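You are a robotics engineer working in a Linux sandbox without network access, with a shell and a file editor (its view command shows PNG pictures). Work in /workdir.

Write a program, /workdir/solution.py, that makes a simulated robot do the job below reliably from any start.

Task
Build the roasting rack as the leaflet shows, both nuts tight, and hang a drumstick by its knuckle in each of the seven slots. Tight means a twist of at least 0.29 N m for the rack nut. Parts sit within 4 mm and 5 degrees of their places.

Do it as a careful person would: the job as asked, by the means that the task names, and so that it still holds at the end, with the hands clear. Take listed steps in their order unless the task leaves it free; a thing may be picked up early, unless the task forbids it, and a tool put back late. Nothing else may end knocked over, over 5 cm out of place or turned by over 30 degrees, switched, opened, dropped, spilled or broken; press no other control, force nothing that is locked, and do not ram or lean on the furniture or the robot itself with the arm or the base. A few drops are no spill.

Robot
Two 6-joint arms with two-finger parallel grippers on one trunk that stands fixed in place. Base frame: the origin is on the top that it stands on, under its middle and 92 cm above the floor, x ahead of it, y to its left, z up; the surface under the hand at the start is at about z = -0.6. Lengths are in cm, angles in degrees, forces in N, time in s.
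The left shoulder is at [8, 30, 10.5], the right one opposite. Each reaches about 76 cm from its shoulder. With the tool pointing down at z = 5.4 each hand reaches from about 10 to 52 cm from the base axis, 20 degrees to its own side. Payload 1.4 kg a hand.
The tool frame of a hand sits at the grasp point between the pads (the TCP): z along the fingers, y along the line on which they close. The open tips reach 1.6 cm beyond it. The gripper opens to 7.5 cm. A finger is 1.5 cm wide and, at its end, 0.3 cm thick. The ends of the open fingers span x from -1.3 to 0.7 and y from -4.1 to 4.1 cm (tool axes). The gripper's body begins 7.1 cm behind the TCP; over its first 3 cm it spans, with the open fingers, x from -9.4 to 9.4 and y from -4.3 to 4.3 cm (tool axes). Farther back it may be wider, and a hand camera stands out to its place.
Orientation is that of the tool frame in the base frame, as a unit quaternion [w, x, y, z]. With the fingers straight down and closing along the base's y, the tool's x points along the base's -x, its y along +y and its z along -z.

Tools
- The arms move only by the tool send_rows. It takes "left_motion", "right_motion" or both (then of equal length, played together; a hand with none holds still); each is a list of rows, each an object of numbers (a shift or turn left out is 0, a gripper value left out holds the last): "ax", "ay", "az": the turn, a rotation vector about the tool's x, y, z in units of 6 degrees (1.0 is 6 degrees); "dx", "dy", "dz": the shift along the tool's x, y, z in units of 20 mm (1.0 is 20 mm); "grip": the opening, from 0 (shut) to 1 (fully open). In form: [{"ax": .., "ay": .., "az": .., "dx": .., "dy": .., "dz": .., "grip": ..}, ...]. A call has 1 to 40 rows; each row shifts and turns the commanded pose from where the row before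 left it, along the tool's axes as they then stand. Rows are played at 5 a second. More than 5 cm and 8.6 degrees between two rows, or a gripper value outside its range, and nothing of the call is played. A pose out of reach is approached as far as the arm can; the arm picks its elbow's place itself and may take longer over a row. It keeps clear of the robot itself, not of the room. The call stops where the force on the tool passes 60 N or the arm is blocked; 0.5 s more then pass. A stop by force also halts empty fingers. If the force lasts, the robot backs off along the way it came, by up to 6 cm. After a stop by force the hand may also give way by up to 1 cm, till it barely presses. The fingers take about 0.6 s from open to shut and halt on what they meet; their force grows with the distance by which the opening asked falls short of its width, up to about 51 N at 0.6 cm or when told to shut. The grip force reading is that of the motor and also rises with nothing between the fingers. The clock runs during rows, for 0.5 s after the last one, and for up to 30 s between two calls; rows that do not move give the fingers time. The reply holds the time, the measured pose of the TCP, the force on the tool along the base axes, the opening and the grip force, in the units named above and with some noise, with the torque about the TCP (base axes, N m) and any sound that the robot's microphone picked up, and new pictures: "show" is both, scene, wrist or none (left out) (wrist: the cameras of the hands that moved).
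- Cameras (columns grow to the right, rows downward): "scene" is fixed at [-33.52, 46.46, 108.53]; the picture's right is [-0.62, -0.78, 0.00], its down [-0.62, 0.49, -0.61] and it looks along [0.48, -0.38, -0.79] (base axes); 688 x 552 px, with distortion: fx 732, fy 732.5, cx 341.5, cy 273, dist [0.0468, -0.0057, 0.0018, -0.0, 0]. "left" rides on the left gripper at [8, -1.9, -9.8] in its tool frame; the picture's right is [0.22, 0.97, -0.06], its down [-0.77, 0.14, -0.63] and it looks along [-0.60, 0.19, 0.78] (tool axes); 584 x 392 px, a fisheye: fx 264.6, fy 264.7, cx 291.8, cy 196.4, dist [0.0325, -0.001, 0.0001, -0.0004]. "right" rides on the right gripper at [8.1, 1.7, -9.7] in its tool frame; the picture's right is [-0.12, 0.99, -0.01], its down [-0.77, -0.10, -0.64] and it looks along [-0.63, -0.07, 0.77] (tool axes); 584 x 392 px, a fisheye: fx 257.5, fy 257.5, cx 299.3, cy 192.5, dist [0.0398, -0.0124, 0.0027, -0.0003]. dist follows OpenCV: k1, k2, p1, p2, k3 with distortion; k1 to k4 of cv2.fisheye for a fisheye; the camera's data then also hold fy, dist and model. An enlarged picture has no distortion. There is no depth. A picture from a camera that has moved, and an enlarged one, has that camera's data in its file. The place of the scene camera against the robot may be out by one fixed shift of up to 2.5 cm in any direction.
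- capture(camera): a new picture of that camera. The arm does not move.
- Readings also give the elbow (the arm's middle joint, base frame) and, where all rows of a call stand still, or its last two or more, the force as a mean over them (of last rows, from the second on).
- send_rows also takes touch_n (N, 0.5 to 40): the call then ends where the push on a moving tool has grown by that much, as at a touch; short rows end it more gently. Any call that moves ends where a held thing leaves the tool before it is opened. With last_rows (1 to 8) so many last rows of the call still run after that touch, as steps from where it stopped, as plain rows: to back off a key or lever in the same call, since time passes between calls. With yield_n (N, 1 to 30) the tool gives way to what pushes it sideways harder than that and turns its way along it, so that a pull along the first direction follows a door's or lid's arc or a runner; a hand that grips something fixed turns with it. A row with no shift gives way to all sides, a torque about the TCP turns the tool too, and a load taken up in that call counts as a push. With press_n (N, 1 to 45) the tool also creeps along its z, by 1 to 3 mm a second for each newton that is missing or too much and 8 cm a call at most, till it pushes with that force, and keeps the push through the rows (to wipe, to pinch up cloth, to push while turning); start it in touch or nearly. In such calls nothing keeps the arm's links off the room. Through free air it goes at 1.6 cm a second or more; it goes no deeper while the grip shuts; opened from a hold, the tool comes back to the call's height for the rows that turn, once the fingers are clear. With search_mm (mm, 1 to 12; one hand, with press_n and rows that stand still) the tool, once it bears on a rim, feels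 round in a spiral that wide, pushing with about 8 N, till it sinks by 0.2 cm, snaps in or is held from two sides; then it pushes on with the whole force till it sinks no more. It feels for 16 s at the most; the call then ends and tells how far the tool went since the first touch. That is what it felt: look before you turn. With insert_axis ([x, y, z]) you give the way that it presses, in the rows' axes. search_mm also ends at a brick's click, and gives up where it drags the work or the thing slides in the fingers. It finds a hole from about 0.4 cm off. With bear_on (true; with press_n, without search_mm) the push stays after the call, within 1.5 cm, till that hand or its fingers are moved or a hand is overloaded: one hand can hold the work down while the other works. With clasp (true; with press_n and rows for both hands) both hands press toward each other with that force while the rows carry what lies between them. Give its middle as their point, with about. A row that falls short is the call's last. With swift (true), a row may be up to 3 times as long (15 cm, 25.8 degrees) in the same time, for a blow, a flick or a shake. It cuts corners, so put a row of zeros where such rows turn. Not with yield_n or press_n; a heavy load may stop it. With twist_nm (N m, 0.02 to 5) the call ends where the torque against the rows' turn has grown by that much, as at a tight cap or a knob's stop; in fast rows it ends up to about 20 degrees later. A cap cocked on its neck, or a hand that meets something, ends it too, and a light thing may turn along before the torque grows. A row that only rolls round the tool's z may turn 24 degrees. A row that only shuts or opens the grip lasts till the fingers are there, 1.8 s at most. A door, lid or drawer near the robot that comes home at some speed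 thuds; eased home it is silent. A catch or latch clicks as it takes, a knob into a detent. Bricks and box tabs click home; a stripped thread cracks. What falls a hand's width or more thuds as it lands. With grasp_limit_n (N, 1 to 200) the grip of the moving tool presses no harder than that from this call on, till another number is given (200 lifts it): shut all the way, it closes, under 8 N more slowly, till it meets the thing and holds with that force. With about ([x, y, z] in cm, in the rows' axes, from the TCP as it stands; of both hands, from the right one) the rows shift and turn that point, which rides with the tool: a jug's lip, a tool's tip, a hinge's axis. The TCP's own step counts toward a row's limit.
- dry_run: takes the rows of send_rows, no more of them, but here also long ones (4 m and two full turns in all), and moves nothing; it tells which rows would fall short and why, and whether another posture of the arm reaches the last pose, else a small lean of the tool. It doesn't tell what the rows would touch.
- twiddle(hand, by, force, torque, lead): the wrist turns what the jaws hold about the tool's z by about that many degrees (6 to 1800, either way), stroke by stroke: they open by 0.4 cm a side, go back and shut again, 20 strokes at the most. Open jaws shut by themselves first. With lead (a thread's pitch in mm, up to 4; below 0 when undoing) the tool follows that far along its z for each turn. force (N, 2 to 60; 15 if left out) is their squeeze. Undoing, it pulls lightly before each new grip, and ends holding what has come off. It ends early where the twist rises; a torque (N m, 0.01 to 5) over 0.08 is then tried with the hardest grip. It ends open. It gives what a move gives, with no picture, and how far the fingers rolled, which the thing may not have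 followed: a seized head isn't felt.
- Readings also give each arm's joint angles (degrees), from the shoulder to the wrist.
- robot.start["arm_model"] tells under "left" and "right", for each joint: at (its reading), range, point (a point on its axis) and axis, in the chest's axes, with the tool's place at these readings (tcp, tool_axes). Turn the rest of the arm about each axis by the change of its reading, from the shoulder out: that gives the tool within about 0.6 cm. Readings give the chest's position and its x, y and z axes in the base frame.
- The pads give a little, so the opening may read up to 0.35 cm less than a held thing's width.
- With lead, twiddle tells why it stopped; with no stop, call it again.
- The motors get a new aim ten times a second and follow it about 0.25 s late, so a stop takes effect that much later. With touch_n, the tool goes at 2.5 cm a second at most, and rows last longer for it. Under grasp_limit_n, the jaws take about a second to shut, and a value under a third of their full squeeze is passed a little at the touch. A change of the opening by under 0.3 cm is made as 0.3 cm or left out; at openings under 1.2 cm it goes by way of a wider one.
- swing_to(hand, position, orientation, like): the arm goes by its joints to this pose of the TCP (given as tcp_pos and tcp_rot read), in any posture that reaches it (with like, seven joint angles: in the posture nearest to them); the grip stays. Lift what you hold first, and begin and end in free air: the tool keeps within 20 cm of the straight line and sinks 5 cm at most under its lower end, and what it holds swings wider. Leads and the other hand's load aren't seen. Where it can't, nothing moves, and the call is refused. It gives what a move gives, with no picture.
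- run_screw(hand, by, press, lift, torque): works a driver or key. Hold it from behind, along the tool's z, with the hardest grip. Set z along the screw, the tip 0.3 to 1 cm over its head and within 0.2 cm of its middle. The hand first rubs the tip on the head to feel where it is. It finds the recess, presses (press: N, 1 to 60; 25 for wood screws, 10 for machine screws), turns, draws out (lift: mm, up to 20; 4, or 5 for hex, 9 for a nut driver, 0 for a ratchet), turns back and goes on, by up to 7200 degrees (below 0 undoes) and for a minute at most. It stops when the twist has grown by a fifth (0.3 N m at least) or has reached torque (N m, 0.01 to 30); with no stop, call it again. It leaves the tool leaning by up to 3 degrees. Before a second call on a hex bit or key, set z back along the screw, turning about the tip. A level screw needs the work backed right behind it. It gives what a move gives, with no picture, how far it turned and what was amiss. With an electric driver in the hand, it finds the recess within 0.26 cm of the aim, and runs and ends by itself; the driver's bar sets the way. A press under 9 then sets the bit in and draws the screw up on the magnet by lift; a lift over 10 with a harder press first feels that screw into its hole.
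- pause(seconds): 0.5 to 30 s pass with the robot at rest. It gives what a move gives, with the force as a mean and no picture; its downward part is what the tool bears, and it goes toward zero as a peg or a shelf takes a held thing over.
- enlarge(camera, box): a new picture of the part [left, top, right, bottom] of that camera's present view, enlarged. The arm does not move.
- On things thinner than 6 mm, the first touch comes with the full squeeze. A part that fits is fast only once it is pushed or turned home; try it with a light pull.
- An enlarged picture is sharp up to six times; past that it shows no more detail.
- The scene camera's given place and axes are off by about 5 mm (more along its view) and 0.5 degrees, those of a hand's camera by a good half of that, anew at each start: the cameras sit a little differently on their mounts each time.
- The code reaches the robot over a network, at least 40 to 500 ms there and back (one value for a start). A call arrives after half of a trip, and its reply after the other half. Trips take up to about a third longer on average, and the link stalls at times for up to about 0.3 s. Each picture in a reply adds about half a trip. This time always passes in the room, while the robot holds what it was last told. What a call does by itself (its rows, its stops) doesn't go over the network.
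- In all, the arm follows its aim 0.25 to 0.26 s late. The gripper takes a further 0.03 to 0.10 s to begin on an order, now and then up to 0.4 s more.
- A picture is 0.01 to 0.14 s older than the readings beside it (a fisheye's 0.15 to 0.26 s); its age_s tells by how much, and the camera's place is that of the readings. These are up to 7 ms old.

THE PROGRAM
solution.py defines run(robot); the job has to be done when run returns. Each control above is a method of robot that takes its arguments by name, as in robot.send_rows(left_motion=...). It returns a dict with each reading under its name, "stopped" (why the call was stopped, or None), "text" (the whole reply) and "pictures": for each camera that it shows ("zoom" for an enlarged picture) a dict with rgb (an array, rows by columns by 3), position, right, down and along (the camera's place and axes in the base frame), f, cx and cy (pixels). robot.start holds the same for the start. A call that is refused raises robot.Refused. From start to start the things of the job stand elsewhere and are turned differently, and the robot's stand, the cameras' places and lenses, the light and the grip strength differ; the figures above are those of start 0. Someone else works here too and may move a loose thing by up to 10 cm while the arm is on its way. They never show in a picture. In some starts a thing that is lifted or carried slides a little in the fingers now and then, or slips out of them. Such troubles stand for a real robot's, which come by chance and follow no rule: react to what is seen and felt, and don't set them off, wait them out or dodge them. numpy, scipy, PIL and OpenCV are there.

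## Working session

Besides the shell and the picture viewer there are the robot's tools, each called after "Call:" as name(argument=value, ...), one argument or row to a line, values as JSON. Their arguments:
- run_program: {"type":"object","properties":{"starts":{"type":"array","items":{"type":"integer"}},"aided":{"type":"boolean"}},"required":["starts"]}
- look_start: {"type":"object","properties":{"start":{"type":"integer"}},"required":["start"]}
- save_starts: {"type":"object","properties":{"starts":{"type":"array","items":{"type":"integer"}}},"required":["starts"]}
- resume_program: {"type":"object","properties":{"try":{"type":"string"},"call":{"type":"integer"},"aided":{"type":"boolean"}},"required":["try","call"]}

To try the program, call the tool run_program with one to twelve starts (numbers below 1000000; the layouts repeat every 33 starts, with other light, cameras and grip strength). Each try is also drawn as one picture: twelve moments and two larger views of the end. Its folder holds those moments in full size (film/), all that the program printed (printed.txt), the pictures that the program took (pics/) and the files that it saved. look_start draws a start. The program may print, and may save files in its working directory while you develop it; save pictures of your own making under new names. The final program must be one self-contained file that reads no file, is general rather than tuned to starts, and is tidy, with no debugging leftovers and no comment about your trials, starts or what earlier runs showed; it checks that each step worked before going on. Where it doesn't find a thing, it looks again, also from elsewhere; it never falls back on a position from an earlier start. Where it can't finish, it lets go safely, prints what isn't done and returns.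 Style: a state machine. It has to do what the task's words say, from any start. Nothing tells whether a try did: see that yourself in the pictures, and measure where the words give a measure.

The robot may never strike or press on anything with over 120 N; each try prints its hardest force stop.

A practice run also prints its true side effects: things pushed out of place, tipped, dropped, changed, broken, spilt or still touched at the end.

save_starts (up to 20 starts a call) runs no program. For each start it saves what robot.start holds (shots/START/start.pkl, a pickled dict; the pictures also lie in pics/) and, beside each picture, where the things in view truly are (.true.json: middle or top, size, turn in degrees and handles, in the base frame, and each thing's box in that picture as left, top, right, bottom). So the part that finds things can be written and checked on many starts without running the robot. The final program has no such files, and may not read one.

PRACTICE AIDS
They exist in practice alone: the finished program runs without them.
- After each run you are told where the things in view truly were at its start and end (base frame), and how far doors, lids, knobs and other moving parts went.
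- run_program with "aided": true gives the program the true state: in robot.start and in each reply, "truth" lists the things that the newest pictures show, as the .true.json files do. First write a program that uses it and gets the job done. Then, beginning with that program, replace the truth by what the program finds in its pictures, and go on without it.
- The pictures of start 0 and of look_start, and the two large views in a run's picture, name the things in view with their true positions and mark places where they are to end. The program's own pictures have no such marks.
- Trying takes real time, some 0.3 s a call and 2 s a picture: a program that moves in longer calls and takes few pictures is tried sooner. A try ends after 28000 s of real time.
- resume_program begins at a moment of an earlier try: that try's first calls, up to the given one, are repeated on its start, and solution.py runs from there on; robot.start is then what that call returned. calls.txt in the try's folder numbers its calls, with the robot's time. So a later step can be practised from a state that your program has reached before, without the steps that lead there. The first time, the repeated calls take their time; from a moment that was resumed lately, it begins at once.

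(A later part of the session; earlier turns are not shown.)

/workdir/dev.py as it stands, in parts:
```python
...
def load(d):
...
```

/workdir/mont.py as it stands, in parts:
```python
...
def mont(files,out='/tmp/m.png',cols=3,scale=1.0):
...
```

```bash
cd /workdir && grep -v -E "^\S* *(cand|fast)" runs/022_start0/out.txt | grep -v " fit" | cut -c1-170 | head -150
```

```text
[0] STATE rise
[7] STATE survey
[7] time 11.60 9
[49] adopt rail [43.98  5.51  2.12] [-0.03 -0.    1.  ] 0.53 0.86
[49] adopt drumstick [ 40.62 -20.68   2.07] [-0.4   0.91 -0.08] 0.57 0.94
[49] adopt drumstick [ 28.35 -20.02   2.04] [ 0.25  0.97 -0.08] 0.54 0.88
[49] adopt drumstick [ 32.94 -18.9    2.08] [-0.22  0.97 -0.08] 0.53 0.88
[49] adopt drumstick [24.38 33.74  1.95] [-0.39  0.92 -0.09] 0.52 0.90
[49] adopt drumstick [ 16.41 -25.98   1.96] [-0.47 -0.88 -0.1 ] 0.51 0.84
[49] adopt drumstick [32.63 22.91  2.07] [-0.11 -0.99 -0.09] 0.51 0.89
[49] adopt drumstick [18.84 24.23  1.99] [-0.06 -0.99 -0.09] 0.48 0.84
[61] adopt post [35.78 13.84  0.71] [-0.  0.  1.] 0.48 0.80
[61] adopt post [40.02 -5.89  0.76] [-0.  0.  1.] 0.40 0.71
[61] adopt nut [36.37  0.11  0.71] [0. 0. 1.] 0.59 0.87
[61] adopt nut [35.09  5.99  0.66] [0. 0. 1.] 0.53 0.85
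[61] STATE choose
[61] STATE stand_post
[61] time None 190
[61] fetch post [35.78 13.84  0.71] left 0.97 0 z [ 0.34  0.04 -0.94]
[68] miss [ 0.01 -0.04 -0.05] [ 0.1 -0.3  0.6] sag [ 0.06  0.07 -0.02  0.    0.06  0.  ]
[69] open -0.04
[71] hold [-0.07  0.08  0.08] [-0.1   0.08  0.33]
[82] above [-0.15 -0.09  0.16] sag [ 0.38  0.03 -0.35  0.04 -0.25 -0.26]
[86] above [-0.04  0.05 -0.  ] sag [ 0.2  -0.11 -0.48  0.14 -0.12 -0.27]
[87] below [ 0.03 -0.01 -0.69] [ 0.6 -1.7  0.8]
[88] home [ 0.07 -0.05 -0.2 ] [ 0.8 -0.4  7.5]
[93] STATE choose
[93] STATE stand_post
[93] time None 257
[93] fetch post [40.02 -5.89  0.76] right 0.97 1 z [ 0.32  0.11 -0.94]
[102] miss [ 0.02 -0.01 -0.07] [-1.8 -0.6 -0.6] sag [-0.05  0.06 -0.02 -0.21 -0.14 -0.01]
[103] open -0.04
[105] hold [ 0.   -0.05  0.1 ] [1.31 0.13 3.56]
[113] above [-0.15  0.03  0.15] sag [-0.03  0.01 -0.02 -0.23 -0.18  0.06]
[119] above [-0.   -0.02  0.18] sag [-0.33  0.08 -0.22 -0.25 -0.11  0.32]
[120] below [ 0.21  0.21 -0.05] [-0.3  0.2 10. ]
[127] above [-0.01  0.01  0.22] sag [-0.14 -0.22 -0.05 -0.14 -0.11  0.24]
[128] below [0.04 0.18 0.09] [ 0.1 -1.2  9.7]
[133] above [-0.05 -0.03 -0.03] sag [-0.14 -0.42  0.16 -0.15 -0.13  0.32]
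[134] below [ 0.01 -0.06 -0.95] [1.3 1.  0.2]
[135] home [ 0.04 -0.01  0.05] [-0.3  0.5 10.5]
[140] STATE choose
[140] STATE lay_rail
[140] time None 332
[140] rail merit -0.51
[140] fetch rail [43.98  5.51  2.12] left 0.92 [[ 0.76  0.66  0.   19.93]
 [-0.66  0.76  0.    3.87]
 [ 0.   -0.    1.    2.24]
 [ 0.    0.    0.    1.  ]] z [ 0.37  0.05 -0.93]
[155] miss [-0.07 -0.   -0.06] [-2.1  1.3 -0.8] sag [-0.01  0.11  0.08 -0.09 -0.01  0.01]
[156] open -0.07
[158] hold [ 0.15  0.04 -0.03] [-0.18  0.08 -0.15]
[166] STATE choose
[166] STATE lay_rail
[166] time None 388
[166] rail merit 0.91
[166] fetch rail [19.82  3.8   2.02] right 0.91 0 z [ 0.42  0.48 -0.77]
[178] miss [-0.06  0.01 -0.02] [-0.6 -0.1  1.9] sag [ 0.04 -0.34 -0.01  0.15 -0.06  0.05]
[179] open -0.07
[181] hold [-0.03  0.   -0.01] [ 0.16 -0.19  0.27]
[192] above [-0.1   0.09  0.05 -0.11  0.09  0.07] sag [ 0.09 -0.63  0.38 -0.46 -0.53  0.16]
[197] above [-0.1  -0.02  0.09 -0.08 -0.02  0.18] sag [ 0.01 -0.74  0.34 -0.4  -0.6   0.22]
[203] above [-0.09  0.01  0.21 -0.07  0.01  0.26] sag [-0.1  -0.68  0.18 -0.35 -0.76  0.01]
[204] below [ 0.11 -0.21 -0.27  0.27 -0.2  -0.05] [-0.5  2.2  3. ]
[211] above [0.   0.02 0.44 0.02 0.02 0.3 ] sag [-0.17 -0.44  0.11 -0.1  -0.4   0.12]
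[212] below [ 0.05  0.5   0.   -0.06  0.5  -0.64] [-0.7  1.9  2.1]
[219] above [-0.02  0.07  0.29 -0.02  0.07  0.24] sag [-0.27 -0.35 -0.03 -0.22 -0.38  0.23]
[220] below [-0.04  0.01 -0.85 -0.03  0.01 -0.8 ] [-0.5  2.1  0.5]
[221] home [ 0.08 -0.01  0.03  0.18 -0.01 -0.02] [-0.9  2.5  2.8]
[226] rail [-0.17  0.06 14.23] [-0.15  0.13  0.14]
[226] STATE choose
[226] time None 499
[226] fetch nut [36.37  0.11  0.71] right 1.48 (array([[-0.97,  0.  ,  0.26, -0.37],
       [ 0.  ,  1.  ,  0.  ,  0.  ],
       [-0.26,  0.  , -0.97,  1.93],
       [ 0.  ,  0.  ,  0.  ,  1.  ]]), np.int64(-140), np.int64(-290)) z [ 0.04  0.26 -0.97]
[235] miss [-0.13 -0.02 -0.14] [0.5 0.6 0.2] sag [-0.29 -0.01  0.29 -0.19 -0.12  0.22]
[236] open -0.13
[238] hold [-0.    0.01  0.1 ] [-0.1   0.32  0.23]
[252] above [-0.01 -0.03  0.04] sag [-0.36 -0.12  0.31 -0.11  0.16  0.49]
[253] below [ 0.03 -0.07 -0.65] [0.8 1.4 3.5]
[258] gap 0.54 [20.79 -8.   14.38]
[274] gap 0.50 [20.85 -8.   14.34]
[290] gap 0.42 [20.82 -8.08 14.26]
[308] gap 0.14 [20.62 -7.91 13.99]
[325] wrench -290.00 [ 0.01 -0.05 -0.04 -0.02  0.04  0.    0.    0.    0.03  0.03  0.04] 0.06 2.39 [-0.7 -2.5 14.9] [-0.98 -0.33 -1.55]
[344] wrench -290.00 [-0.03 -0.01  0.   -0.02  0.    0.01  0.02  0.04  0.    0.04 -0.01] 0.06 2.38 [ 0.4 -2.1 13.4] [-1.18 -0.41 -1.45]
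[361] wrench -290.00 [-0.05 -0.03  0.02 -0.04 -0.02 -0.01 -0.01  0.    0.02  0.01  0.01] 0.06 2.38 [-0.3 -2.9 15.1] [-1.07 -0.45 -1.46]
[366] gap 0.10 [20.81 -7.93 13.94]
[380] wrench -290.00 [-0.03  0.01  0.01 -0.01  0.01  0.01  0.02 -0.03 -0.01  0.01  0.02] 0.06 2.38 [-0.6 -2.7 13.9] [-1.04 -0.11 -1.59]
[397] wrench -290.00 [-0.06 -0.02  0.02 -0.01  0.01  0.03  0.01  0.01  0.02 -0.04  0.02] 0.06 2.38 [-0.1 -2.4 14.8] [-1.09 -0.12 -1.62]
[415] wrench -290.00 [-0.05 -0.01  0.01 -0.02  0.03 -0.05 -0.01 -0.02  0.   -0.03 -0.02] 0.06 2.38 [-0.7 -2.5 14.5] [-1.02 -0.06 -1.56]
[420] gap 0.03 [20.78 -8.02 13.87]
[433] wrench -290.00 [ 0.01 -0.04  0.    0.02  0.03  0.01  0.    0.03  0.01 -0.01  0.03] 0.06 2.38 [-0.6 -2.6 13.3] [-0.98 -0.25 -1.51]
[449] wrench -232.24 [-0.05 -0.01 -0.02  0.04  0.2   0.21  0.27  0.33  0.42  0.48] 0.06 2.38 [-0.9 -3.5 13.2] [-0.56 -0.15 -1.65]
[453] gap -0.02 [20.73 -7.9  13.82]
[454] STATE choose
[454] time 648.80 990
[454] fetch nut [35.09  5.99  0.66] left 1.36 (array([[-0.97,  0.  ,  0.26, -0.37],
       [ 0.  ,  1.  ,  0.  ,  0.  ],
       [-0.26,  0.  , -0.97,  1.93],
       [ 0.  ,  0.  ,  0.  ,  1.  ]]), np.int64(-260), np.int64(-390)) z [ 0.08 -0.25 -0.97]
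[461] miss [-0.03  0.01  0.07] [ 1.3 -1.2  0.3] sag [ 0.04  0.06  0.09 -0.05 -0.08  0.05]
[462] open -0.11
[464] hold [-0.03  0.02 -0.12] [ 0.01 -0.12 -0.19]
[478] above [0.06 0.05 0.23] sag [ 0.21 -0.06  0.29 -0.25  0.   -0.18]
[479] below [ 0.02 -0.05 -0.64] [ 1.  -0.4  2.9]
[484] gap 0.57 [19.2  15.7  14.41]
[503] gap 0.53 [19.13 15.63 14.37]
[519] gap 0.45 [19.09 15.58 14.29]
[536] gap 0.37 [19.08 15.51 14.21]
[555] gap 0.28 [19.05 15.56 14.12]
[572] wrench -390.00 [ 0.01  0.    0.01  0.02 -0.01  0.02  0.02 -0.01 -0.03  0.02] 0.07 2.41 [-1.9  2.6 16.1] [-0.56 -0.14 -1.44]
[588] wrench -390.00 [ 0.01 -0.02  0.01  0.    0.    0.    0.   -0.01 -0.03 -0.01] 0.07 2.38 [-1.8  1.6 18.8] [-0.45 -0.16 -1.45]
[593] gap 0.18 [19.07 15.49 14.02]
[606] wrench -390.00 [ 0.01 -0.03 -0.03 -0.03 -0.01 -0.04 -0.05 -0.01  0.    0.03] 0.06 2.41 [-1.   1.7 17.1] [-0.45 -0.1  -1.44]
[623] wrench -390.00 [ 0.02 -0.03  0.04 -0.02  0.03  0.03 -0.03  0.02  0.02 -0.01] 0.06 2.43 [-1.7  2.  18.3] [-0.44 -0.05 -1.53]
[639] wrench -390.00 [-0.01  0.01  0.01  0.05  0.01  0.   -0.01 -0.01 -0.01 -0.01] 0.06 2.38 [-1.7  2.3 15.8] [-0.41  0.03 -1.42]
[644] gap 0.09 [19.1  15.39 13.93]
[658] wrench -390.00 [ 0.01  0.02  0.01 -0.01 -0.01 -0.04 -0.02  0.05  0.04 -0.01] 0.06 2.39 [-3.3  3.5 15.7] [-0.3  -0.07 -1.48]
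[673] wrench -332.92 [0.01 0.03 0.14 0.23 0.18 0.27 0.34 0.4  0.43] 0.07 2.38 [-2.9  3.3 16.2] [-0.56  0.21 -1.53]
[677] gap 0.03 [19.22 15.59 13.87]
[678] STATE choose
[678] STATE hang_drumstick
[678] time 929.10 1485
[678] fetch drumstick [ 40.62 -20.68   2.07] right 1.12 (8.7, -1) z [-0. -0. -1.]
[686] miss [ 0.02  0.06 -0.05] [-2.3  0.1  0.7] sag [-0.31 -0.11  0.29 -0.1   0.04  0.4 ]
[687] open 0.05
[689] hold [ 0.05 -0.07  0.04] [-0.83  0.08  0.8 ]
[692] held 2.23 axis [-0.05  0.2   0.98] [-0.13 -0.07  0.62] at [21.4  20.7  -1.59]
[695] held 2.18 axis [ 0.04 -0.01  1.  ] [-0.11 -0.08  0.59] at [ 0.01 -7.66  1.56]
[698] held 2.18 axis [0.04 0.   1.  ] [-0.1  -0.05  0.62] at [ 0.13 -3.92  0.81]
[705] held 2.18 axis [ 0.05 -0.    1.  ] [-0.11 -0.06  0.61] at [-0.1  -1.67  0.53]
[710] hung [ 0.01 -1.93 -0.  ]
[710] STATE choose
[710] STATE hang_drumstick
[710] time None 1547
[710] fetch drumstick [32.63 22.91  2.07] left 1.09 (-2.9, -1) z [-0.  0. -1.]
[719] miss [ 0.04 -0.03  0.02] [ 2.  -0.3 -0.2] sag [ 0.45 -0.13  0.15 -0.25 -0.04 -0.49]
[720] open 0.05
[722] hold [ 0.05  0.05 -0.12] [-0.25  0.33  0.25]
[725] held 2.23 axis [-0.06 -0.22  0.97] [-0.17  0.03  0.54] at [-19.83  14.9   -0.93]
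[728] held 2.18 axis [-0.08 -0.01  1.  ] [-0.13  0.01  0.51] at [ 0.16 -7.14  1.24]
[731] held 2.18 axis [-0.07 -0.03  1.  ] [-0.14 -0.    0.53] at [-0.04 -4.02  1.02]
[737] held 2.18 axis [-0.07 -0.02  1.  ] [-0.17  0.01  0.51] at [ 0.06 -1.57  0.82]
[742] hung [-0.01 -1.9  -0.  ]
[742] STATE choose
[742] STATE hang_drumstick
[742] time None 1606
[742] fetch drumstick [ 28.35 -20.02   2.04] right 1.07 (2.9, -1) z [ 0.  0. -1.]
```

```bash
cd /workdir && grep -v -E "^\S* *(cand|fast)" runs/022_start0/out.txt | grep -v " fit" | cut -c1-170 | sed -n '151,290p'
```

```text
[750] miss [ 0.03  0.03 -0.  ] [-1.7  0.  -1.4] sag [-0.18 -0.27 -0.05  0.09  0.01  0.34]
[751] open 0.05
[753] hold [-0.06 -0.03 -0.02] [-0.23 -0.08  0.11]
[756] held 2.23 axis [0.06 0.23 0.97] [-0.26 -0.03  0.64] at [25.87  5.51 -0.93]
[759] held 2.20 axis [-0.04 -0.03  1.  ] [-0.18 -0.02  0.59] at [ 0.48 -7.73  1.43]
[762] held 2.20 axis [-0.05 -0.04  1.  ] [-0.19 -0.04  0.6 ] at [ 0.06 -4.03  1.15]
[767] held 2.20 axis [-0.04 -0.04  1.  ] [-0.21 -0.05  0.57] at [ 0.03 -1.57  0.71]
[772] hung [ 0.07 -1.81 -0.  ]
[772] STATE choose
[772] STATE hang_drumstick
[772] time None 1666
[772] fetch drumstick [24.38 33.74  1.95] left 0.72 (-8.7, -1) z [-0.3   0.07 -0.95]
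[781] miss [ 0.04  0.07 -0.04] [-1.1 -0.8 -0.3] sag [ 0.32 -0.06  0.12 -0.51  0.32 -0.14]
[782] open -0.04
[784] hold [ 0.09 -0.   -0.04] [-3.04  0.14  0.87]
[787] held 2.16 axis [-0.16  0.64  0.75] [-0.02  0.07  0.76] at [-17.5    8.29  -0.62]
[787] TROUBLE hang_drumstick there is no free way
[787] STATE recover
[789] STATE choose
[789] STATE hang_drumstick
[789] time 1080.40 1702
[791] held 2.16 axis [-0.28  0.56  0.78] [-0.04  0.03  0.86] at [-17.74   8.7    4.27]
[795] held 2.16 axis [-0.46  0.07  0.88] [0.   0.01 0.93] at [-0.28 -6.66  0.85]
[798] held 2.16 axis [-0.42  0.08  0.9 ] [-0.05  0.06  1.  ] at [ 0.12 -3.85  1.23]
[802] held 2.14 axis [-0.34  0.04  0.94] [-0.12  0.04  1.06] at [ 0.09 -1.41  0.41]
[807] hung [-0.01 -1.62  0.13]
[807] STATE choose
[807] STATE hang_drumstick
[807] time None 1762
[807] fetch drumstick [ 32.94 -18.9    2.08] right 1.12 (5.8, 1) z [-0.  0. -1.]
[816] miss [ 0.05 -0.02  0.02] [ 0.8 -1.5  0.1] sag [-0.07 -0.24 -0.17  0.13  0.07  0.16]
[817] open 0.05
[819] hold [-0.01 -0.03 -0.01] [-0.07 -0.11 -0.39]
[822] held 2.23 axis [-0.07  0.28  0.96] [-0.2  -0.05  0.7 ] at [22.12 12.5  -1.65]
[825] held 2.21 axis [0.04 0.01 1.  ] [-0.09 -0.03  0.52] at [0.46 6.62 1.45]
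[828] held 2.21 axis [0.02 0.02 1.  ] [-0.07 -0.02  0.5 ] at [-0.07  3.85  1.11]
[835] held 2.21 axis [-0.01  0.    1.  ] [-0.06 -0.    0.47] at [-0.09  1.62  0.92]
[840] hung [ 0.02  1.93 -0.  ]
[840] STATE choose
[840] STATE hang_drumstick
[840] time None 1825
[840] fetch drumstick [18.84 24.23  1.99] left 0.72 (-5.8, 1) z [-0.02 -0.34 -0.94]
[850] miss [0.02 0.01 0.03] [0.7 0.5 0.5] sag [ 0.94 -0.18  0.21  0.19  0.11 -0.89]
[851] open 0.05
[853] hold [ 0.03 -0.01  0.04] [ 0.03  0.63 -0.02]
[856] held 2.23 axis [-0.05 -0.22  0.97] [-0.13  0.02  0.69] at [-19.28   1.2   -0.84]
[859] held 2.23 axis [-0.02 -0.04  1.  ] [-0.06  0.02  0.65] at [-0.82  6.89  1.02]
[862] held 2.23 axis [-0.04 -0.03  1.  ] [-0.09  0.01  0.62] at [-0.39  4.09  1.18]
[870] held 2.23 axis [-0.05 -0.01  1.  ] [-0.08  0.    0.62] at [0.01 1.66 0.62]
[875] hung [0.02 2.08 0.01]
[875] STATE choose
[875] STATE hang_drumstick
[875] time None 1887
[875] fetch drumstick [ 16.41 -25.98   1.96] right 0.28 (0.0, 1) z [-0.3  -0.04 -0.95]
[885] miss [ 0.05  0.15 -0.27] [ 0.8  0.3 11.9] sag [-0.25  0.53  0.44 -1.   -0.11  0.57]
[886] open -0.04
[888] hold [-0.05 -0.09 -0.03] [-0.06  0.73 -2.88]
[891] held 2.14 axis [-0.41 -0.9  -0.14] [-0.05 -0.13  1.02] at [25.9  -2.85 -0.96]
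[894] held 2.14 axis [-0.42 -0.09 -0.9 ] [-0.47 -0.17  0.7 ] at [0.63 7.73 2.18]
[897] held 2.14 axis [-0.42 -0.09 -0.9 ] [-0.46 -0.22  0.71] at [-0.09  4.2   1.38]
[905] held 2.14 axis [-0.41 -0.07 -0.91] [-0.52 -0.23  0.67] at [0.04 1.91 2.08]
[910] TROUBLE hang_drumstick the drumstick is not where it was
[910] STATE recover
[910] STATE choose
[910] STATE search
[910] time None 1950
[921] adopt drumstick [27.73  5.84  2.36] [0.98 0.2  0.02] 0.36 0.61
[921] STATE choose
[921] STATE hang_drumstick
[921] time None 1971
[921] fetch drumstick [27.73  5.84  2.36] left 0.59 (0.0, 1) z [-0.34 -0.07 -0.94]
[927] miss [ 0.03 -0.02 -0.08] [0.2 0.4 0.9] sag [ 0.35 -0.44  0.52 -0.41  0.08 -0.27]
[928] open -0.04
[930] hold [-0.02  0.04 -0.35] [ 0.08 -0.34 -0.44]
[933] held 2.14 axis [0.58 0.12 0.8 ] [-0.23 -0.01  0.64] at [-1.31  4.2  -1.12]
[936] held 2.14 axis [ 0.06 -0.03  1.  ] [-0.21  0.01  0.5 ] at [-0.14  6.98  1.29]
[939] held 2.14 axis [ 0.03 -0.02  1.  ] [-0.17  0.    0.51] at [-0.02  4.01  1.21]
[947] held 2.14 axis [ 0.02 -0.02  1.  ] [-0.16  0.01  0.5 ] at [-0.01  1.71  0.79]
[952] hung [ 0.02  1.82 -0.07]
[952] STATE choose
[952] STATE check
[952] time None 2026
[955] TROUBLE check the drumstick is not where it was
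[955] STATE recover
[955] STATE choose
[955] STATE search
[955] time None 2030
[965] STATE choose
[965] STATE search
[965] time None 2050
[976] STATE choose
[976] STATE search
[976] time None 2084
[987] STATE choose
[987] STATE search
[987] time None 2112
[998] STATE choose
[998] STATE search
[998] time None 2139
[1009] adopt drumstick [6.11 6.31 1.3 ] [-0.94 -0.05 -0.33] 0.38 0.69
[1009] STATE choose
[1009] STATE hang_drumstick
[1009] time None 2165
[1009] fetch drumstick [6.11 6.31 1.3 ] right 0.35 (-2.9, -1) z [ 0.  0. -1.]
[1017] TROUBLE hang_drumstick the arm fell short
[1017] STATE recover
[1018] STATE choose
[1018] STATE hang_drumstick
[1018] time 1433.40 2179
[1018] fetch drumstick [6.05 6.38 1.35] right 0.27 (-2.9, -1) z [-0.17 -0.01 -0.98]
[1025] miss [-0.03  0.07  0.  ] [-0.2 -0.5  0.1] sag [-0.1  -0.14  0.16 -0.25 -0.02  0.27]
[1026] open 0.05
[1028] hold [ 0.15 -0.01  0.05] [0.21 0.25 0.13]
[1031] held 2.21 axis [-0.02 -0.04  1.  ] [-0.16  0.04  0.64] at [ -1.03 -10.41  -2.53]
[1034] held 2.20 axis [ 0.06 -0.15  0.99] [-0.18  0.03  0.67] at [-0.49 -6.99  1.13]
[1037] held 2.20 axis [ 0.06 -0.13  0.99] [-0.18  0.03  0.65] at [-0.02 -3.93  0.78]
[1046] held 2.20 axis [ 0.06 -0.14  0.99] [-0.16  0.02  0.65] at [-0.14 -1.81  0.83]
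[1051] hung [-0.4  -1.93  0.  ]
[1051] STATE choose
[1051] STATE check
[1051] time None 2237
[1054] TROUBLE check the tray is not where it was
[1054] STATE recover
[1054] STATE choose
[1054] STATE search
[1054] time None 2241
[1065] STATE choose
[1065] STATE search
[1065] time None 2258
[1076] adopt tray [37.4   4.47 -0.  ] [-0. -0.  1.] 0.33 0.56
[1076] STATE choose
[1076] STATE check
[1076] time None 2279
[1080] TROUBLE check the tray is not where it was
[1080] STATE recover
[1080] STATE choose
[1080] STATE search
[1080] time None 2288
[1090] STATE choose
[1090] STATE search
```

```bash
cd /workdir && grep -E "^\[(88[0-9]|89[0-9]|90[0-9]|910|92[0-9]|93[0-9]|94[0-9]|95[0-5])\]" runs/022_start0/out.txt | grep fit | cut -c1-150; ls runs/022_start0/ | grep -v -E "^fit|^ck" ; ls runs/022_start0/film | head -20; cat runs/022_start0/printed.txt | head -5
```

```text
[880]   fit117 drumstick [ 16.55 -25.83   1.98] d [0.15 0.14 0.04] [ 0.19 -0.14 -0.29] sup 0.97 0.49 69 L
[888]   fit118 drumstick [ 16.68 -25.97   2.01] d [-0.08 -0.03 -0.  ] [-0.44  0.02  3.47] sup 0.82 0.39 44 L
[894]   fit119 rail [20.07  3.55 13.89] d [0.2  0.03 0.01] [ 0.06  0.27 -0.49] sup 0.77 0.44 99 --
[897]   fit120 knuckle [24.14  3.87 15.29] d [ 0.01 -0.05  0.01] [0.   0.06 0.1 ] sup 0.85 0.52 52 LL
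[897]   fit121 rail [19.95  3.54 13.92] d [-0.11 -0.01  0.02] [0.13 0.39 0.14] sup 0.75 0.44 113 LL
[905]   fit122 knuckle [21.8   3.6  15.96] d [-0.06 -0.01 -0.03] [ 0.03 -0.4  -0.05] sup 0.96 0.59 52 LL
[910]   fit123 knuckle [21.66  3.36 13.94] d [ 0.11 -0.28  0.01] [ 0.05 -0.06 -0.  ] sup 0.29 0.20 42 -
[926]   fit124 drumstick [27.81  5.87  2.35] d [0.08 0.03 0.14] [-0.82  2.07 -0.02] sup 0.81 0.41 69 L
[930]   fit125 drumstick [27.74  5.87  2.37] d [-0.07  0.   -0.01] [ 0.13 -0.42 -0.1 ] sup 0.90 0.49 48 L
[936]   fit126 rail [19.93  3.59 13.9 ] d [-0.02  0.06 -0.02] [-0.16 -0.01  0.21] sup 0.66 0.34 97 LL
[939]   fit127 knuckle [23.83  3.86 15.1 ] d [ 0.03 -0.    0.01] [ 0.02 -0.57 -0.01] sup 0.95 0.49 40 LL
[939]   fit128 rail [19.94  3.51 13.9 ] d [-0.   -0.08  0.02] [ 0.01 -0.79  0.02] sup 0.66 0.37 154 LL
[947]   fit129 knuckle [21.59  3.63 14.7 ] d [ 0.01  0.   -0.01] [ 0.03 -0.49 -0.02] sup 0.95 0.54 40 LL
[952]   fit130 knuckle [21.72  3.61 13.87] d [ 0.17 -0.   -0.06] [-0.08 -2.75  0.  ] sup 0.95 0.40 40 L
[955]   fit131 rail [19.98  3.52 13.89] d [ 0.04  0.01 -0.01] [-0.36 -0.16 -0.3 ] sup 0.51 0.29 276 LL
[955]   fit132 nut [19.39 15.27 13.88] d [0.15 0.07 0.01] [-0.  0.  0.] sup 0.87 0.45 82 LL
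[955]   fit133 knuckle [17.86 11.93 13.89] d [-0.05  0.02  0.  ] [-0.06 -0.11 -0.  ] sup 0.88 0.42 64 LL
[955]   fit134 knuckle [17.92  6.04 13.81] d [-0.04 -0.21 -0.  ] [ 0.01 -0.03  0.  ] sup 0.30 0.19 80 LL
cal.pkl
calls.txt
film
film.png
log.pkl
out.txt
pics
printed.txt
solution.py
00_0s.png
01_44s.png
02_140s.png
03_215s.png
04_301s.png
05_466s.png
06_638s.png
07_970s.png
08_1138s.png
09_1331s.png
10_1645s.png
11_1879s.png
hang_drumstick: there is no free way
hang_drumstick: the drumstick is not where it was
check: the drumstick is not where it was
hang_drumstick: the arm fell short
check: the tray is not where it was
```

```bash
cd /workdir && ls runs/022_start0/pics | wc -l; ls runs/022_start0/pics | sed -n '1,3p'; cat mont.py; cat dev.py | head -30; sed -n '886,912p' runs/022_start0/calls.txt | cut -c1-100
```

```text
834
000_left.json
000_left.png
000_right.json
import sys
from PIL import Image,ImageDraw
def mont(files,out='/tmp/m.png',cols=3,scale=1.0):
    ims=[Image.open(f).convert('RGB') if isinstance(f,str) else Image.fromarray(f) for f in files]
    ims=[i.resize((int(i.width*scale),int(i.height*scale)),Image.LANCZOS) for i in ims]
    w=max(i.width for i in ims);h=max(i.height for i in ims)
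    W=Image.new('RGB',(w*min(cols,len(ims)),h*((len(ims)+cols-1)//cols)))
    for k,i in enumerate(ims):
        W.paste(i,(w*(k%cols),h*(k//cols)))
        if isinstance(files[k],str): ImageDraw.Draw(W).text((w*(k%cols)+3,h*(k//cols)+3),files[k].replace('runs/','').replace('/pics',''),fill=(255,255,0))
    W.save(out)
if __name__=='__main__':
    mont(sys.argv[3:],cols=int(sys.argv[1]),scale=float(sys.argv[2]))
import pickle,glob,json,numpy as np,cv2,os,time
from PIL import Image
from mont import mont
np.set_printoptions(precision=2,suppress=True,linewidth=200)
def load(d):
    L=pickle.load(open(d+'/log.pkl','rb'))
    fs={}
    for f in sorted(glob.glob(d+'/pics/*.png'),key=lambda f:int(os.path.basename(f).split('_')[0])):
        fs.setdefault(os.path.basename(f)[:-4].split('_')[1],[]).append(f)
    for n,k,r in L:
        for c,p in r['pictures'].items():
            if fs.get(c):
                p['file']=fs[c].pop(0); p['rgb']=np.array(Image.open(p['file']).convert('RGB'))
    return L
def unp(d,g):
    c,V,W=pickle.load(open(d+'/cal.pkl','rb'))[:3]
    def mk(k,x): o=g[k].__new__(g[k]); o.__dict__=dict(dict(doubt=.03,cache={}),**x); return o
    return mk('Calibration',c),[mk('View',v) for v in V],[mk('View',v) for v in W]
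def draw(im,v,P,c=(0,255,0),closed=False):
    cv2.polylines(im,[np.clip(v.project(P)*16,-1e6,1e6).astype(np.int32).reshape(-1,1,2)],closed,c,1,cv2.LINE_AA,4)

def overlay(g,v,kind,T,s,im=None,c=(0,255,0)):
    im=v.rgb.copy() if im is None else im
    for e in g['visible_edges'](g['OUTLINES'][kind] if isinstance(kind,str) else kind,T,s,v)[0]: draw(im,v,g['apply'](T,np.array([e[0]*.75+e[1]*.25,e[0]*.25+e[1]*.75])),c)
    return im
def src(*n): return ''.join(open('src/%s.py'%x).read() for x in n)
886 1205.9 s send_rows
887 1206.0 s enlarge
888 1206.2 s enlarge
889 1209.9 s send_rows
890 1210.0 s enlarge
891 1210.2 s enlarge
892 1217.5 s send_rows
893 1217.6 s enlarge
894 1217.8 s enlarge
895 1220.8 s send_rows
896 1220.9 s enlarge
897 1221.1 s enlarge
898 1222.6 s send_rows
899 1223.4 s send_rows
900 1224.2 s send_rows
901 1225.0 s send_rows
902 1226.8 s send_rows
903 1227.6 s send_rows
904 1227.7 s enlarge
905 1227.9 s enlarge
906 1228.8 s send_rows
907 1229.8 s send_rows
908 1231.8 s send_rows
909 1232.0 s enlarge
910 1232.1 s enlarge
911 1235.5 s send_rows
912 1239.3 s send_rows
```

```bash
cd /workdir && cat > pc.py <<'E'
# pc.py run cols scale call... : montage of the pictures of these calls
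import sys,pickle,glob,os
from mont import mont
d='runs/'+sys.argv[1]; L=pickle.load(open(d+'/log.pkl','rb'))
fs=sorted(glob.glob(d+'/pics/*_zoom.png'),key=lambda f:int(os.path.basename(f).split('_')[0]))
calls=[i for i,(n,k,r) in enumerate(L) if i and 'zoom' in r['pictures']]
fs=fs[len(fs)-len(calls):] if len(fs)>len(calls) else fs
m=dict(zip(calls,fs))
mont([m[min(calls,key=lambda c:abs(c-int(a)))] for a in sys.argv[4:]],cols=int(sys.argv[2]),scale=float(sys.argv[3]))
E
python pc.py 022_start0 4 0.6 880 887 888 890 891 894 954 955
```

```text
(no output)
```

View /tmp/m.png

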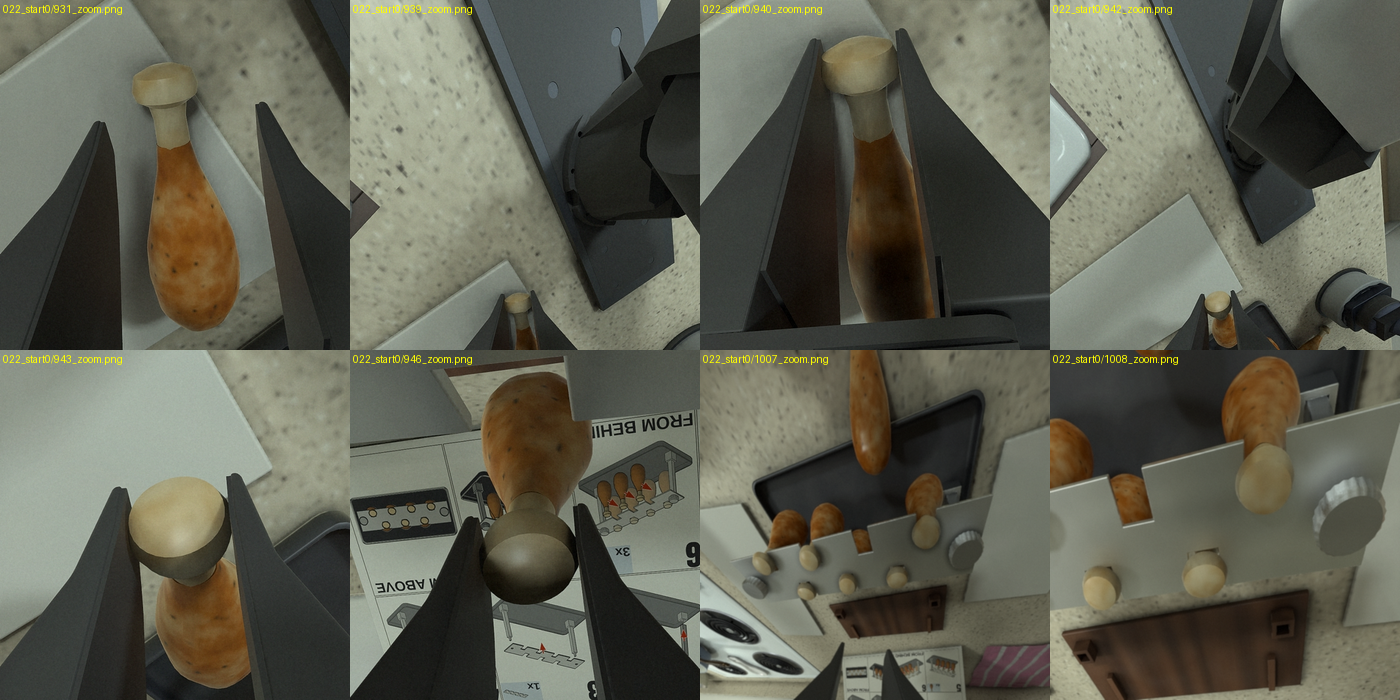

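```bash
cd /workdir && python pc.py 022_start0 4 0.6 771 786 790 794 797 801 806 824 858 874 909 925
```

```text
(no output)
```

View /tmp/m.png

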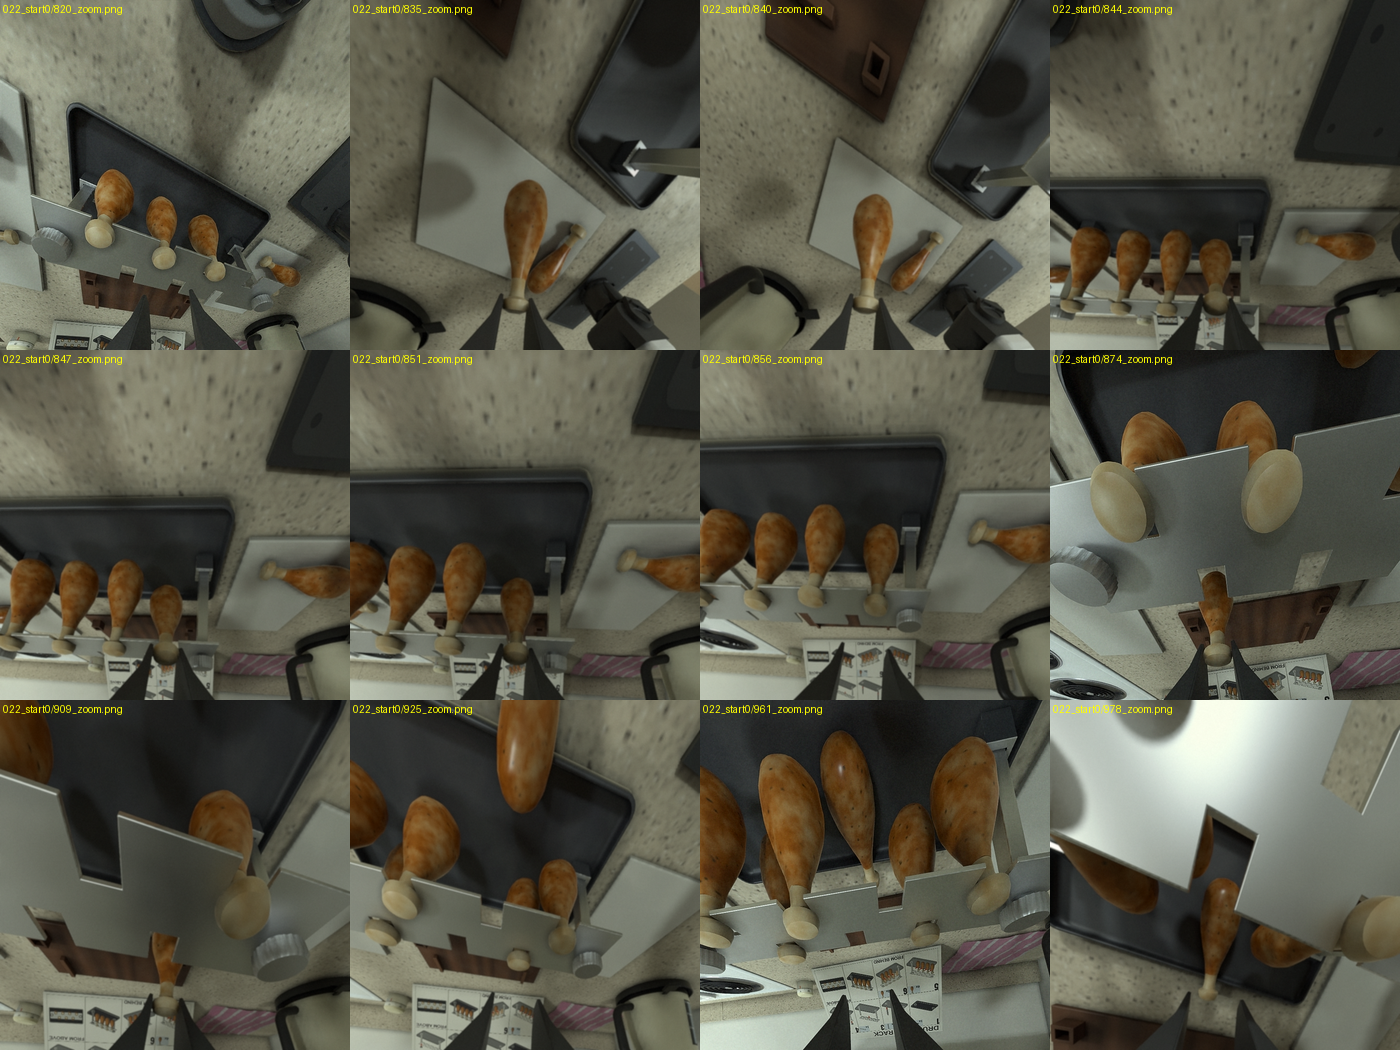

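```bash
cd /workdir && sed -n '/^class View/,$p' src/cam.py
```

```text
class View:
    """An enlarged picture of a hand camera, with the arm's angles and the camera's pose."""

    def __init__(self, picture, hand, q, opening):
        self.rgb, self.hand, self.q, self.opening = np.ascontiguousarray(picture["rgb"], np.uint8), hand, q, opening
        self.f, self.centre = picture["f"], np.array([picture["cx"], picture["cy"]])
        self.T = self.tool = self.play = self.free = None
        self.doubt, self.cache = 0.15, {}

    @property
    def eye(self):
        return self.T[:3, 3]

    def tones(self):
        return np.log(self.rgb.astype(np.float32) + 12)

    def colours(self):
        """Brightness, red against green, and yellow against blue."""
        return self.tones() @ np.array([[0.2, 1.2, 0.4], [0.25, -1.2, 0.4], [0.15, 0, -0.8]], np.float32)

    def slopes(self, uv, sigma):
        """The colours' slopes to the right and downward at pixel places, over about sigma pixels."""
        level = int(np.clip(round(math.log2(max(sigma, 1) / 1.2)), 0, 4))
        if level not in self.cache:
            image = blur(self.colours(), 1.2 * 2 ** level)[::2 ** level, ::2 ** level]
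            self.cache[level] = [cv2.Sobel(image, cv2.CV_32F, *d, scale=0.45) for d in ((1, 0), (0, 1))]
        return np.concatenate([sample(s, uv / 2 ** level) for s in self.cache[level]], -1)

    def project(self, points):
        c = (points - self.eye) @ self.T[:3, :3]
        return c[..., :2] / np.maximum(c[..., 2:], 1e-2) * self.f + self.centre

    def magnification(self, points):
        return self.f / np.maximum((points - self.eye) @ self.T[:3, 2], 1.0)

    def inside(self, uv, border=2):
        return ((uv > border) & (uv < np.array(self.rgb.shape[1::-1]) - 1 - border)).all(-1)

    def hide(self, corners):
        """Rule out the part of the picture that a thing with these corners covers."""
        if self.free is None:
            self.free = np.ones(self.rgb.shape[:2], np.uint8)
            for side in (-1, 1):
                self.hide(apply(self.tool, (FINGER_CORNERS + Y * self.opening / 2) * (1, side, 1)))
        corners = corners[(corners - self.eye) @ self.T[:3, 2] > 1]
        if len(corners):
            cv2.fillConvexPoly(self.free, cv2.convexHull(self.project(corners).astype(np.int32)), 0)

    def shows(self, points):
        """Whether points fall in the picture, clear of the hand's own fingers and of all else that hides them."""
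        self.hide(np.zeros((0, 3)))
        uv = self.project(points)
        return self.inside(uv) & (sample(self.free, uv) > 0)

    def rays(self, uv):
        t = (np.asarray(uv, float) - self.centre) / self.f
        return np.concatenate([t, np.ones_like(t[..., :1])], -1) @ self.T[:3, :3].T

    def on_level(self, uv, z):
        r = self.rays(uv)
        return self.eye + r * (z - self.eye[2]) / r[..., 2:]


# -------------------------------------------------------------- calibration
LINK_MASSES = ((1, 1.47, (0, 0, 13.2)), (2, 0.98, (12.2, 0, 5.4)), (3, 0.47, (0, 0, -5.8)),
               (4, 0.4, (0, 0, -3.6)), (5, 0.7, (0, 0, -7)))
# An arm's errors: six joint offsets, four sags under weight, two plays, the camera's turn and shift on its mount,
# and the shift of the arm's foot against the counter, whose top is the plane z = 0 of all that follows.
ERROR_MEAN = np.r_[np.zeros(6), 0.06, 0.06, 0.22, 0.38, 0.23, 0.08, np.zeros(8), 0.5]
ERROR_SPREAD = np.r_[1.5, 0.7, 1.0, 2, 2, 3, 0.02, 0.03, 0.1, 0.3, 0.08, 0.08, [0.3] * 3, 0.4, 0.3, 0.4, [0.3] * 3]
SHARED_SPREAD = np.r_[np.zeros(20), 0.4]
ERROR_DOUBT = np.kron(np.eye(2), np.diag(ERROR_SPREAD ** 2)) + np.kron(np.ones((2, 2)), np.diag(SHARED_SPREAD ** 2))
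PLAY_SPREAD = np.array([0.25, 0.08, 0.1, 0.15, 0.3, 0.15])
N_ERRORS = len(ERROR_DOUBT)
OWN_ERRORS = {"left": slice(0, N_ERRORS // 2), "right": slice(N_ERRORS // 2, N_ERRORS)}


def speckles(view):
    """The counter's dark specks in a view: pixel places, and the pattern around each as seen from above."""
    reach = min(2.1 * view.eye[2], 58.0)
    coarse = grid(view.eye - reach, view.eye + reach, 1.0, 0)
    coarse = coarse[view.inside(view.project(coarse)) & (np.linalg.norm(coarse - view.eye, axis=-1) < reach)]
    if len(coarse) < 30:
        return np.zeros((0, 2)), np.zeros((0, 81), np.float32)
    points = grid(coarse.min(0) - 1, coarse.max(0) + 1, 0.1, 0)
    uv = view.project(points)
    grey = sample(blur(view.tones().mean(-1), 0.6), uv)
    busy = cv2.morphologyEx(blur(grey, 2.5), cv2.MORPH_GRADIENT, np.ones((9, 9))) > 0.22
    plain = view.inside(uv) & (np.linalg.norm(points - view.eye, axis=-1) < reach) & ~busy
    plain = cv2.erode(plain.astype(np.uint8), np.ones((7, 7)), borderValue=0) > 0
    depth = blur(grey, 3.0) - blur(grey, 1.1)
    r, c = np.nonzero(plain & (depth == cv2.dilate(depth, np.ones((5, 5)))) & (depth > 0.014))
    best = np.argsort(-depth[r, c])[:1500]
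    r, c = r[best], c[best]
    at = np.stack([c, r], -1).astype(float)
    for k, (before, after) in enumerate(((depth[r, c - 1], depth[r, c + 1]), (depth[r - 1, c], depth[r + 1, c]))):
        at[:, k] += 0.5 * (before - after) / np.minimum(before + after - 2 * depth[r, c], -1e-9)
    pattern = np.tanh(sample(depth, at[:, None] + grid((-8, -8), (9, 9), 2, 0)[..., :2].reshape(-1, 2)) / 0.03)
    pattern[:, 40] = 0
    return view.project(points[0, 0] + np.c_[at, np.zeros(len(at))] * 0.1), unit(pattern).astype(np.float32)


def pair_up(places, patterns, other_places, other_patterns, within):
    """Indices of the specks that two sets share."""
    if min(len(places), len(other_places)) < 12:
        return [], []
    near = spatial.cKDTree(places).sparse_distance_matrix(spatial.cKDTree(other_places), within, output_type="ndarray")
    likeness = np.zeros((len(places), len(other_places)), np.float32)
    likeness[near["i"], near["j"]] = (patterns @ other_patterns.T)[near["i"], near["j"]]
    j = likeness.argmax(1)
    i = np.nonzero((likeness.max(1) > 0.68) & (likeness.argmax(0)[j] == np.arange(len(j))))[0]
    if len(i) < 12:
        return [], []
    H, good = cv2.findHomography(places[i, :2], other_places[j[i], :2], cv2.RANSAC, 0.1, maxIters=4000)
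    if H is None or good.sum() < 12:
        return [], []
    i = i[good[:, 0] > 0]
    return i, j[i]


def landing(view, uv):
    """Where pixels fall on the counter, and how that changes with the camera's turn and place."""
    points = view.on_level(uv, 0)
    v = points - view.eye
    slide = np.zeros((len(v), 2, 3))
    slide[:, 0, 0] = slide[:, 1, 1] = 1
    slide[:, :, 2] = -v[:, :2] / v[:, 2:]
    return points, np.concatenate([np.cross(v[:, None], slide), slide], -1)


def error_terms(hand, q):
    """How each of an arm's errors adds to its joint angles."""
    frames = chain(hand, q)
    weights = [(k, frames[k][..., :3, :] @ (*c, 1), 0.0981 * m) for k, m, c in LINK_MASSES]
    M = np.zeros(np.shape(q) + ERROR_MEAN.shape) + np.eye(6, len(ERROR_MEAN))
    for j in range(1, 5):
        lever = sum(w * (c - frames[j][..., :3, 3]) for k, c, w in weights if k >= j)
        M[..., j, 5 + j] = np.cross(lever, frames[j][..., :3, JOINT_AXES[j]])[..., 2]
    M[..., 3, 10], M[..., 4, 11] = np.tanh(M[..., 3, 8] / 0.1), np.tanh(M[..., 4, 9] / 0.1)
    return M


class Calibration:
    """Where the hands truly are: learnt, and checked at each picture, from the specks of the counter."""

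    def __init__(self, start):
        self.mount = {h: inv(read_pose(start, h)) @ camera_pose(start["pictures"][h]) for h in SIDE}
        self.errors, self.doubt = np.tile(ERROR_MEAN, 2), ERROR_DOUBT
        self.marks, self.patterns = np.zeros((0, 3)), np.zeros((0, 81), np.float32)

    def offset(self, hand, q):
        return error_terms(hand, q) @ self.errors[OWN_ERRORS[hand]]

    def stand(self, hand):
        return self.errors[OWN_ERRORS[hand]][18:]

    def camera(self, hand):
        """The camera's true pose in the tool frame."""
        e, mount = self.errors[OWN_ERRORS[hand]], self.mount[hand]
        return pose(turn(e[12:15]) @ mount[:3, :3], mount[:3, 3] + e[15:18])

    def view(self, picture, hand, opening):
        view = View(picture, hand, inverse(hand, camera_pose(picture) @ inv(self.mount[hand])), opening)
        self.place(view, np.zeros(6))
        return view

    def place(self, view, play):
        """Set a view's pose; gives how its turn and place change with the errors and the play."""
        hand, terms = view.hand, error_terms(view.hand, view.q)
        frames = [shifted(f, self.stand(hand)) for f in chain(hand, view.q + self.offset(hand, view.q) + play)]
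        view.play, view.tool, view.T = play.copy(), frames[-1], frames[-1] @ self.camera(hand)
        axes = np.radians([f[:3, a] for f, a in zip(frames, JOINT_AXES)])
        joints = np.c_[axes, np.cross(axes, [view.eye - f[:3, 3] for f in frames[:6]])].T
        own = joints @ terms
        own[:3, 12:15], own[3:, 15:18], own[3:, 18:] = np.radians(view.tool[:3, :3]), view.tool[:3, :3], np.eye(3)
        J = np.c_[np.zeros((6, N_ERRORS)), joints]
        J[:, OWN_ERRORS[hand]] = own
        return J

    def learn(self, views):
        """Fit both arms to overlapping views and map the specks; gives the views that are tied in."""
        plays = np.zeros((len(views), 6))
        for within, tolerances in ((7.0, (5, 2, 0.5, 0.2, 0.1, 0.05)), (0.6, (0.1, 0.05, 0.04))):
            found = [speckles(v) for v in views]
            places = [v.on_level(uv, 0) for v, (uv, _) in zip(views, found)]
            pairs = [(a, b, *pair_up(places[a], found[a][1], places[b], found[b][1], within))
                     for a in range(len(views)) for b in range(a)]
            pairs = [p for p in pairs if len(p[2])]
            for tolerance in tolerances:
                self.adjust(views, plays, found, pairs, tolerance)
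        places = [v.on_level(uv, 0) for v, (uv, _) in zip(views, found)]
        sums, counts = [p.copy() for p in places], [np.ones(len(p)) for p in places]
        for a, b, i, j in pairs:
            good = np.linalg.norm(places[a][i] - places[b][j], axis=1) < 0.08
            for one, k, other, m in ((a, i[good], b, j[good]), (b, j[good], a, i[good])):
                sums[one][k] += places[other][m]
                counts[one][k] += 1
        count = np.concatenate(counts)
        marks, patterns = np.concatenate(sums) / count[:, None], np.concatenate([f[1] for f in found])
        shared = np.nonzero(count > 1)[0]
        shared = shared[np.unique(np.round(marks[shared] / 0.15), axis=0, return_index=True)[1]]
        self.marks, self.patterns, self.doubt = marks[shared], patterns[shared], ERROR_DOUBT
        return [v for v, specks in zip(views, found) if self.locate(v, specks)]

    def adjust(self, views, plays, found, pairs, tolerance):
        """One Gauss-Newton step over both arms' errors and each view's play."""
        H = linalg.block_diag(np.linalg.inv(ERROR_DOUBT), np.diag(np.tile(PLAY_SPREAD, len(views)) ** -2.0))
        g = H @ np.r_[self.errors - np.tile(ERROR_MEAN, 2), plays.ravel()]
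        chains, landings = np.zeros((len(views), 6, len(g))), []
        for k, view in enumerate(views):
            chains[k][:, np.r_[:N_ERRORS, N_ERRORS + 6 * k + np.arange(6)]] = self.place(view, plays[k])
            landings.append(landing(view, found[k][0]))
        for a, b, i, j in pairs:
            e = (landings[a][0][i] - landings[b][0][j])[:, :2]
            w = 0.08 ** -2 / (1 + (e ** 2).sum(1) / tolerance ** 2) ** 2
            J, C = np.concatenate([landings[a][1][i], -landings[b][1][j]], -1), np.r_[chains[a], chains[b]]
            # A misfit counts relative to the cameras' height, or shrinking the whole scene would lessen it.
            J[:, :, [5, 11]] -= e[:, :, None] / (views[a].eye[2] + views[b].eye[2])
            weighted = (J * w[:, None, None]).reshape(-1, 12).T
            H += C.T @ (weighted @ J.reshape(-1, 12)) @ C
            g += C.T @ (weighted @ e.ravel())
        step = -np.linalg.solve(H, g)
        self.errors += step[:N_ERRORS]
        plays += step[N_ERRORS:].reshape(-1, 6)
        for view, play in zip(views, plays):
            self.place(view, play)

    def locate(self, view, specks=None):
        """Tie a view to the mapped specks and refine the arms' errors by it; tells whether that worked."""
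        uv, patterns = specks or speckles(view)
        shown = view.inside(view.project(self.marks), -10)
        marks = self.marks[shown]
        i, j = pair_up(view.on_level(uv, 0), patterns, marks, self.patterns[shown], 1.5)
        if len(i) < 20:
            return False
        before, x = self.errors, np.zeros(N_ERRORS + 6)
        prior = linalg.block_diag(np.linalg.inv(self.doubt), np.diag(PLAY_SPREAD ** -2.0))
        for tolerance in (2, 0.3, 0.1, 0.04, 0.04):
            chained = self.place(view, x[N_ERRORS:])
            points, J = landing(view, uv[i])
            e, J = (points - marks[j])[:, :2], J @ chained
            w = 0.05 ** -2 / (1 + (e ** 2).sum(1) / tolerance ** 2) ** 2
            H = prior + np.einsum("n,nai,naj->ij", w, J, J, optimize=True)
            x -= np.linalg.solve(H, prior @ x + np.einsum("n,nai,na->i", w, J, e))
            self.errors = before + x[:N_ERRORS]
        self.doubt = np.linalg.inv(H)[:N_ERRORS, :N_ERRORS]
        self.place(view, x[N_ERRORS:])
        view.doubt = 0.03
        return True
```

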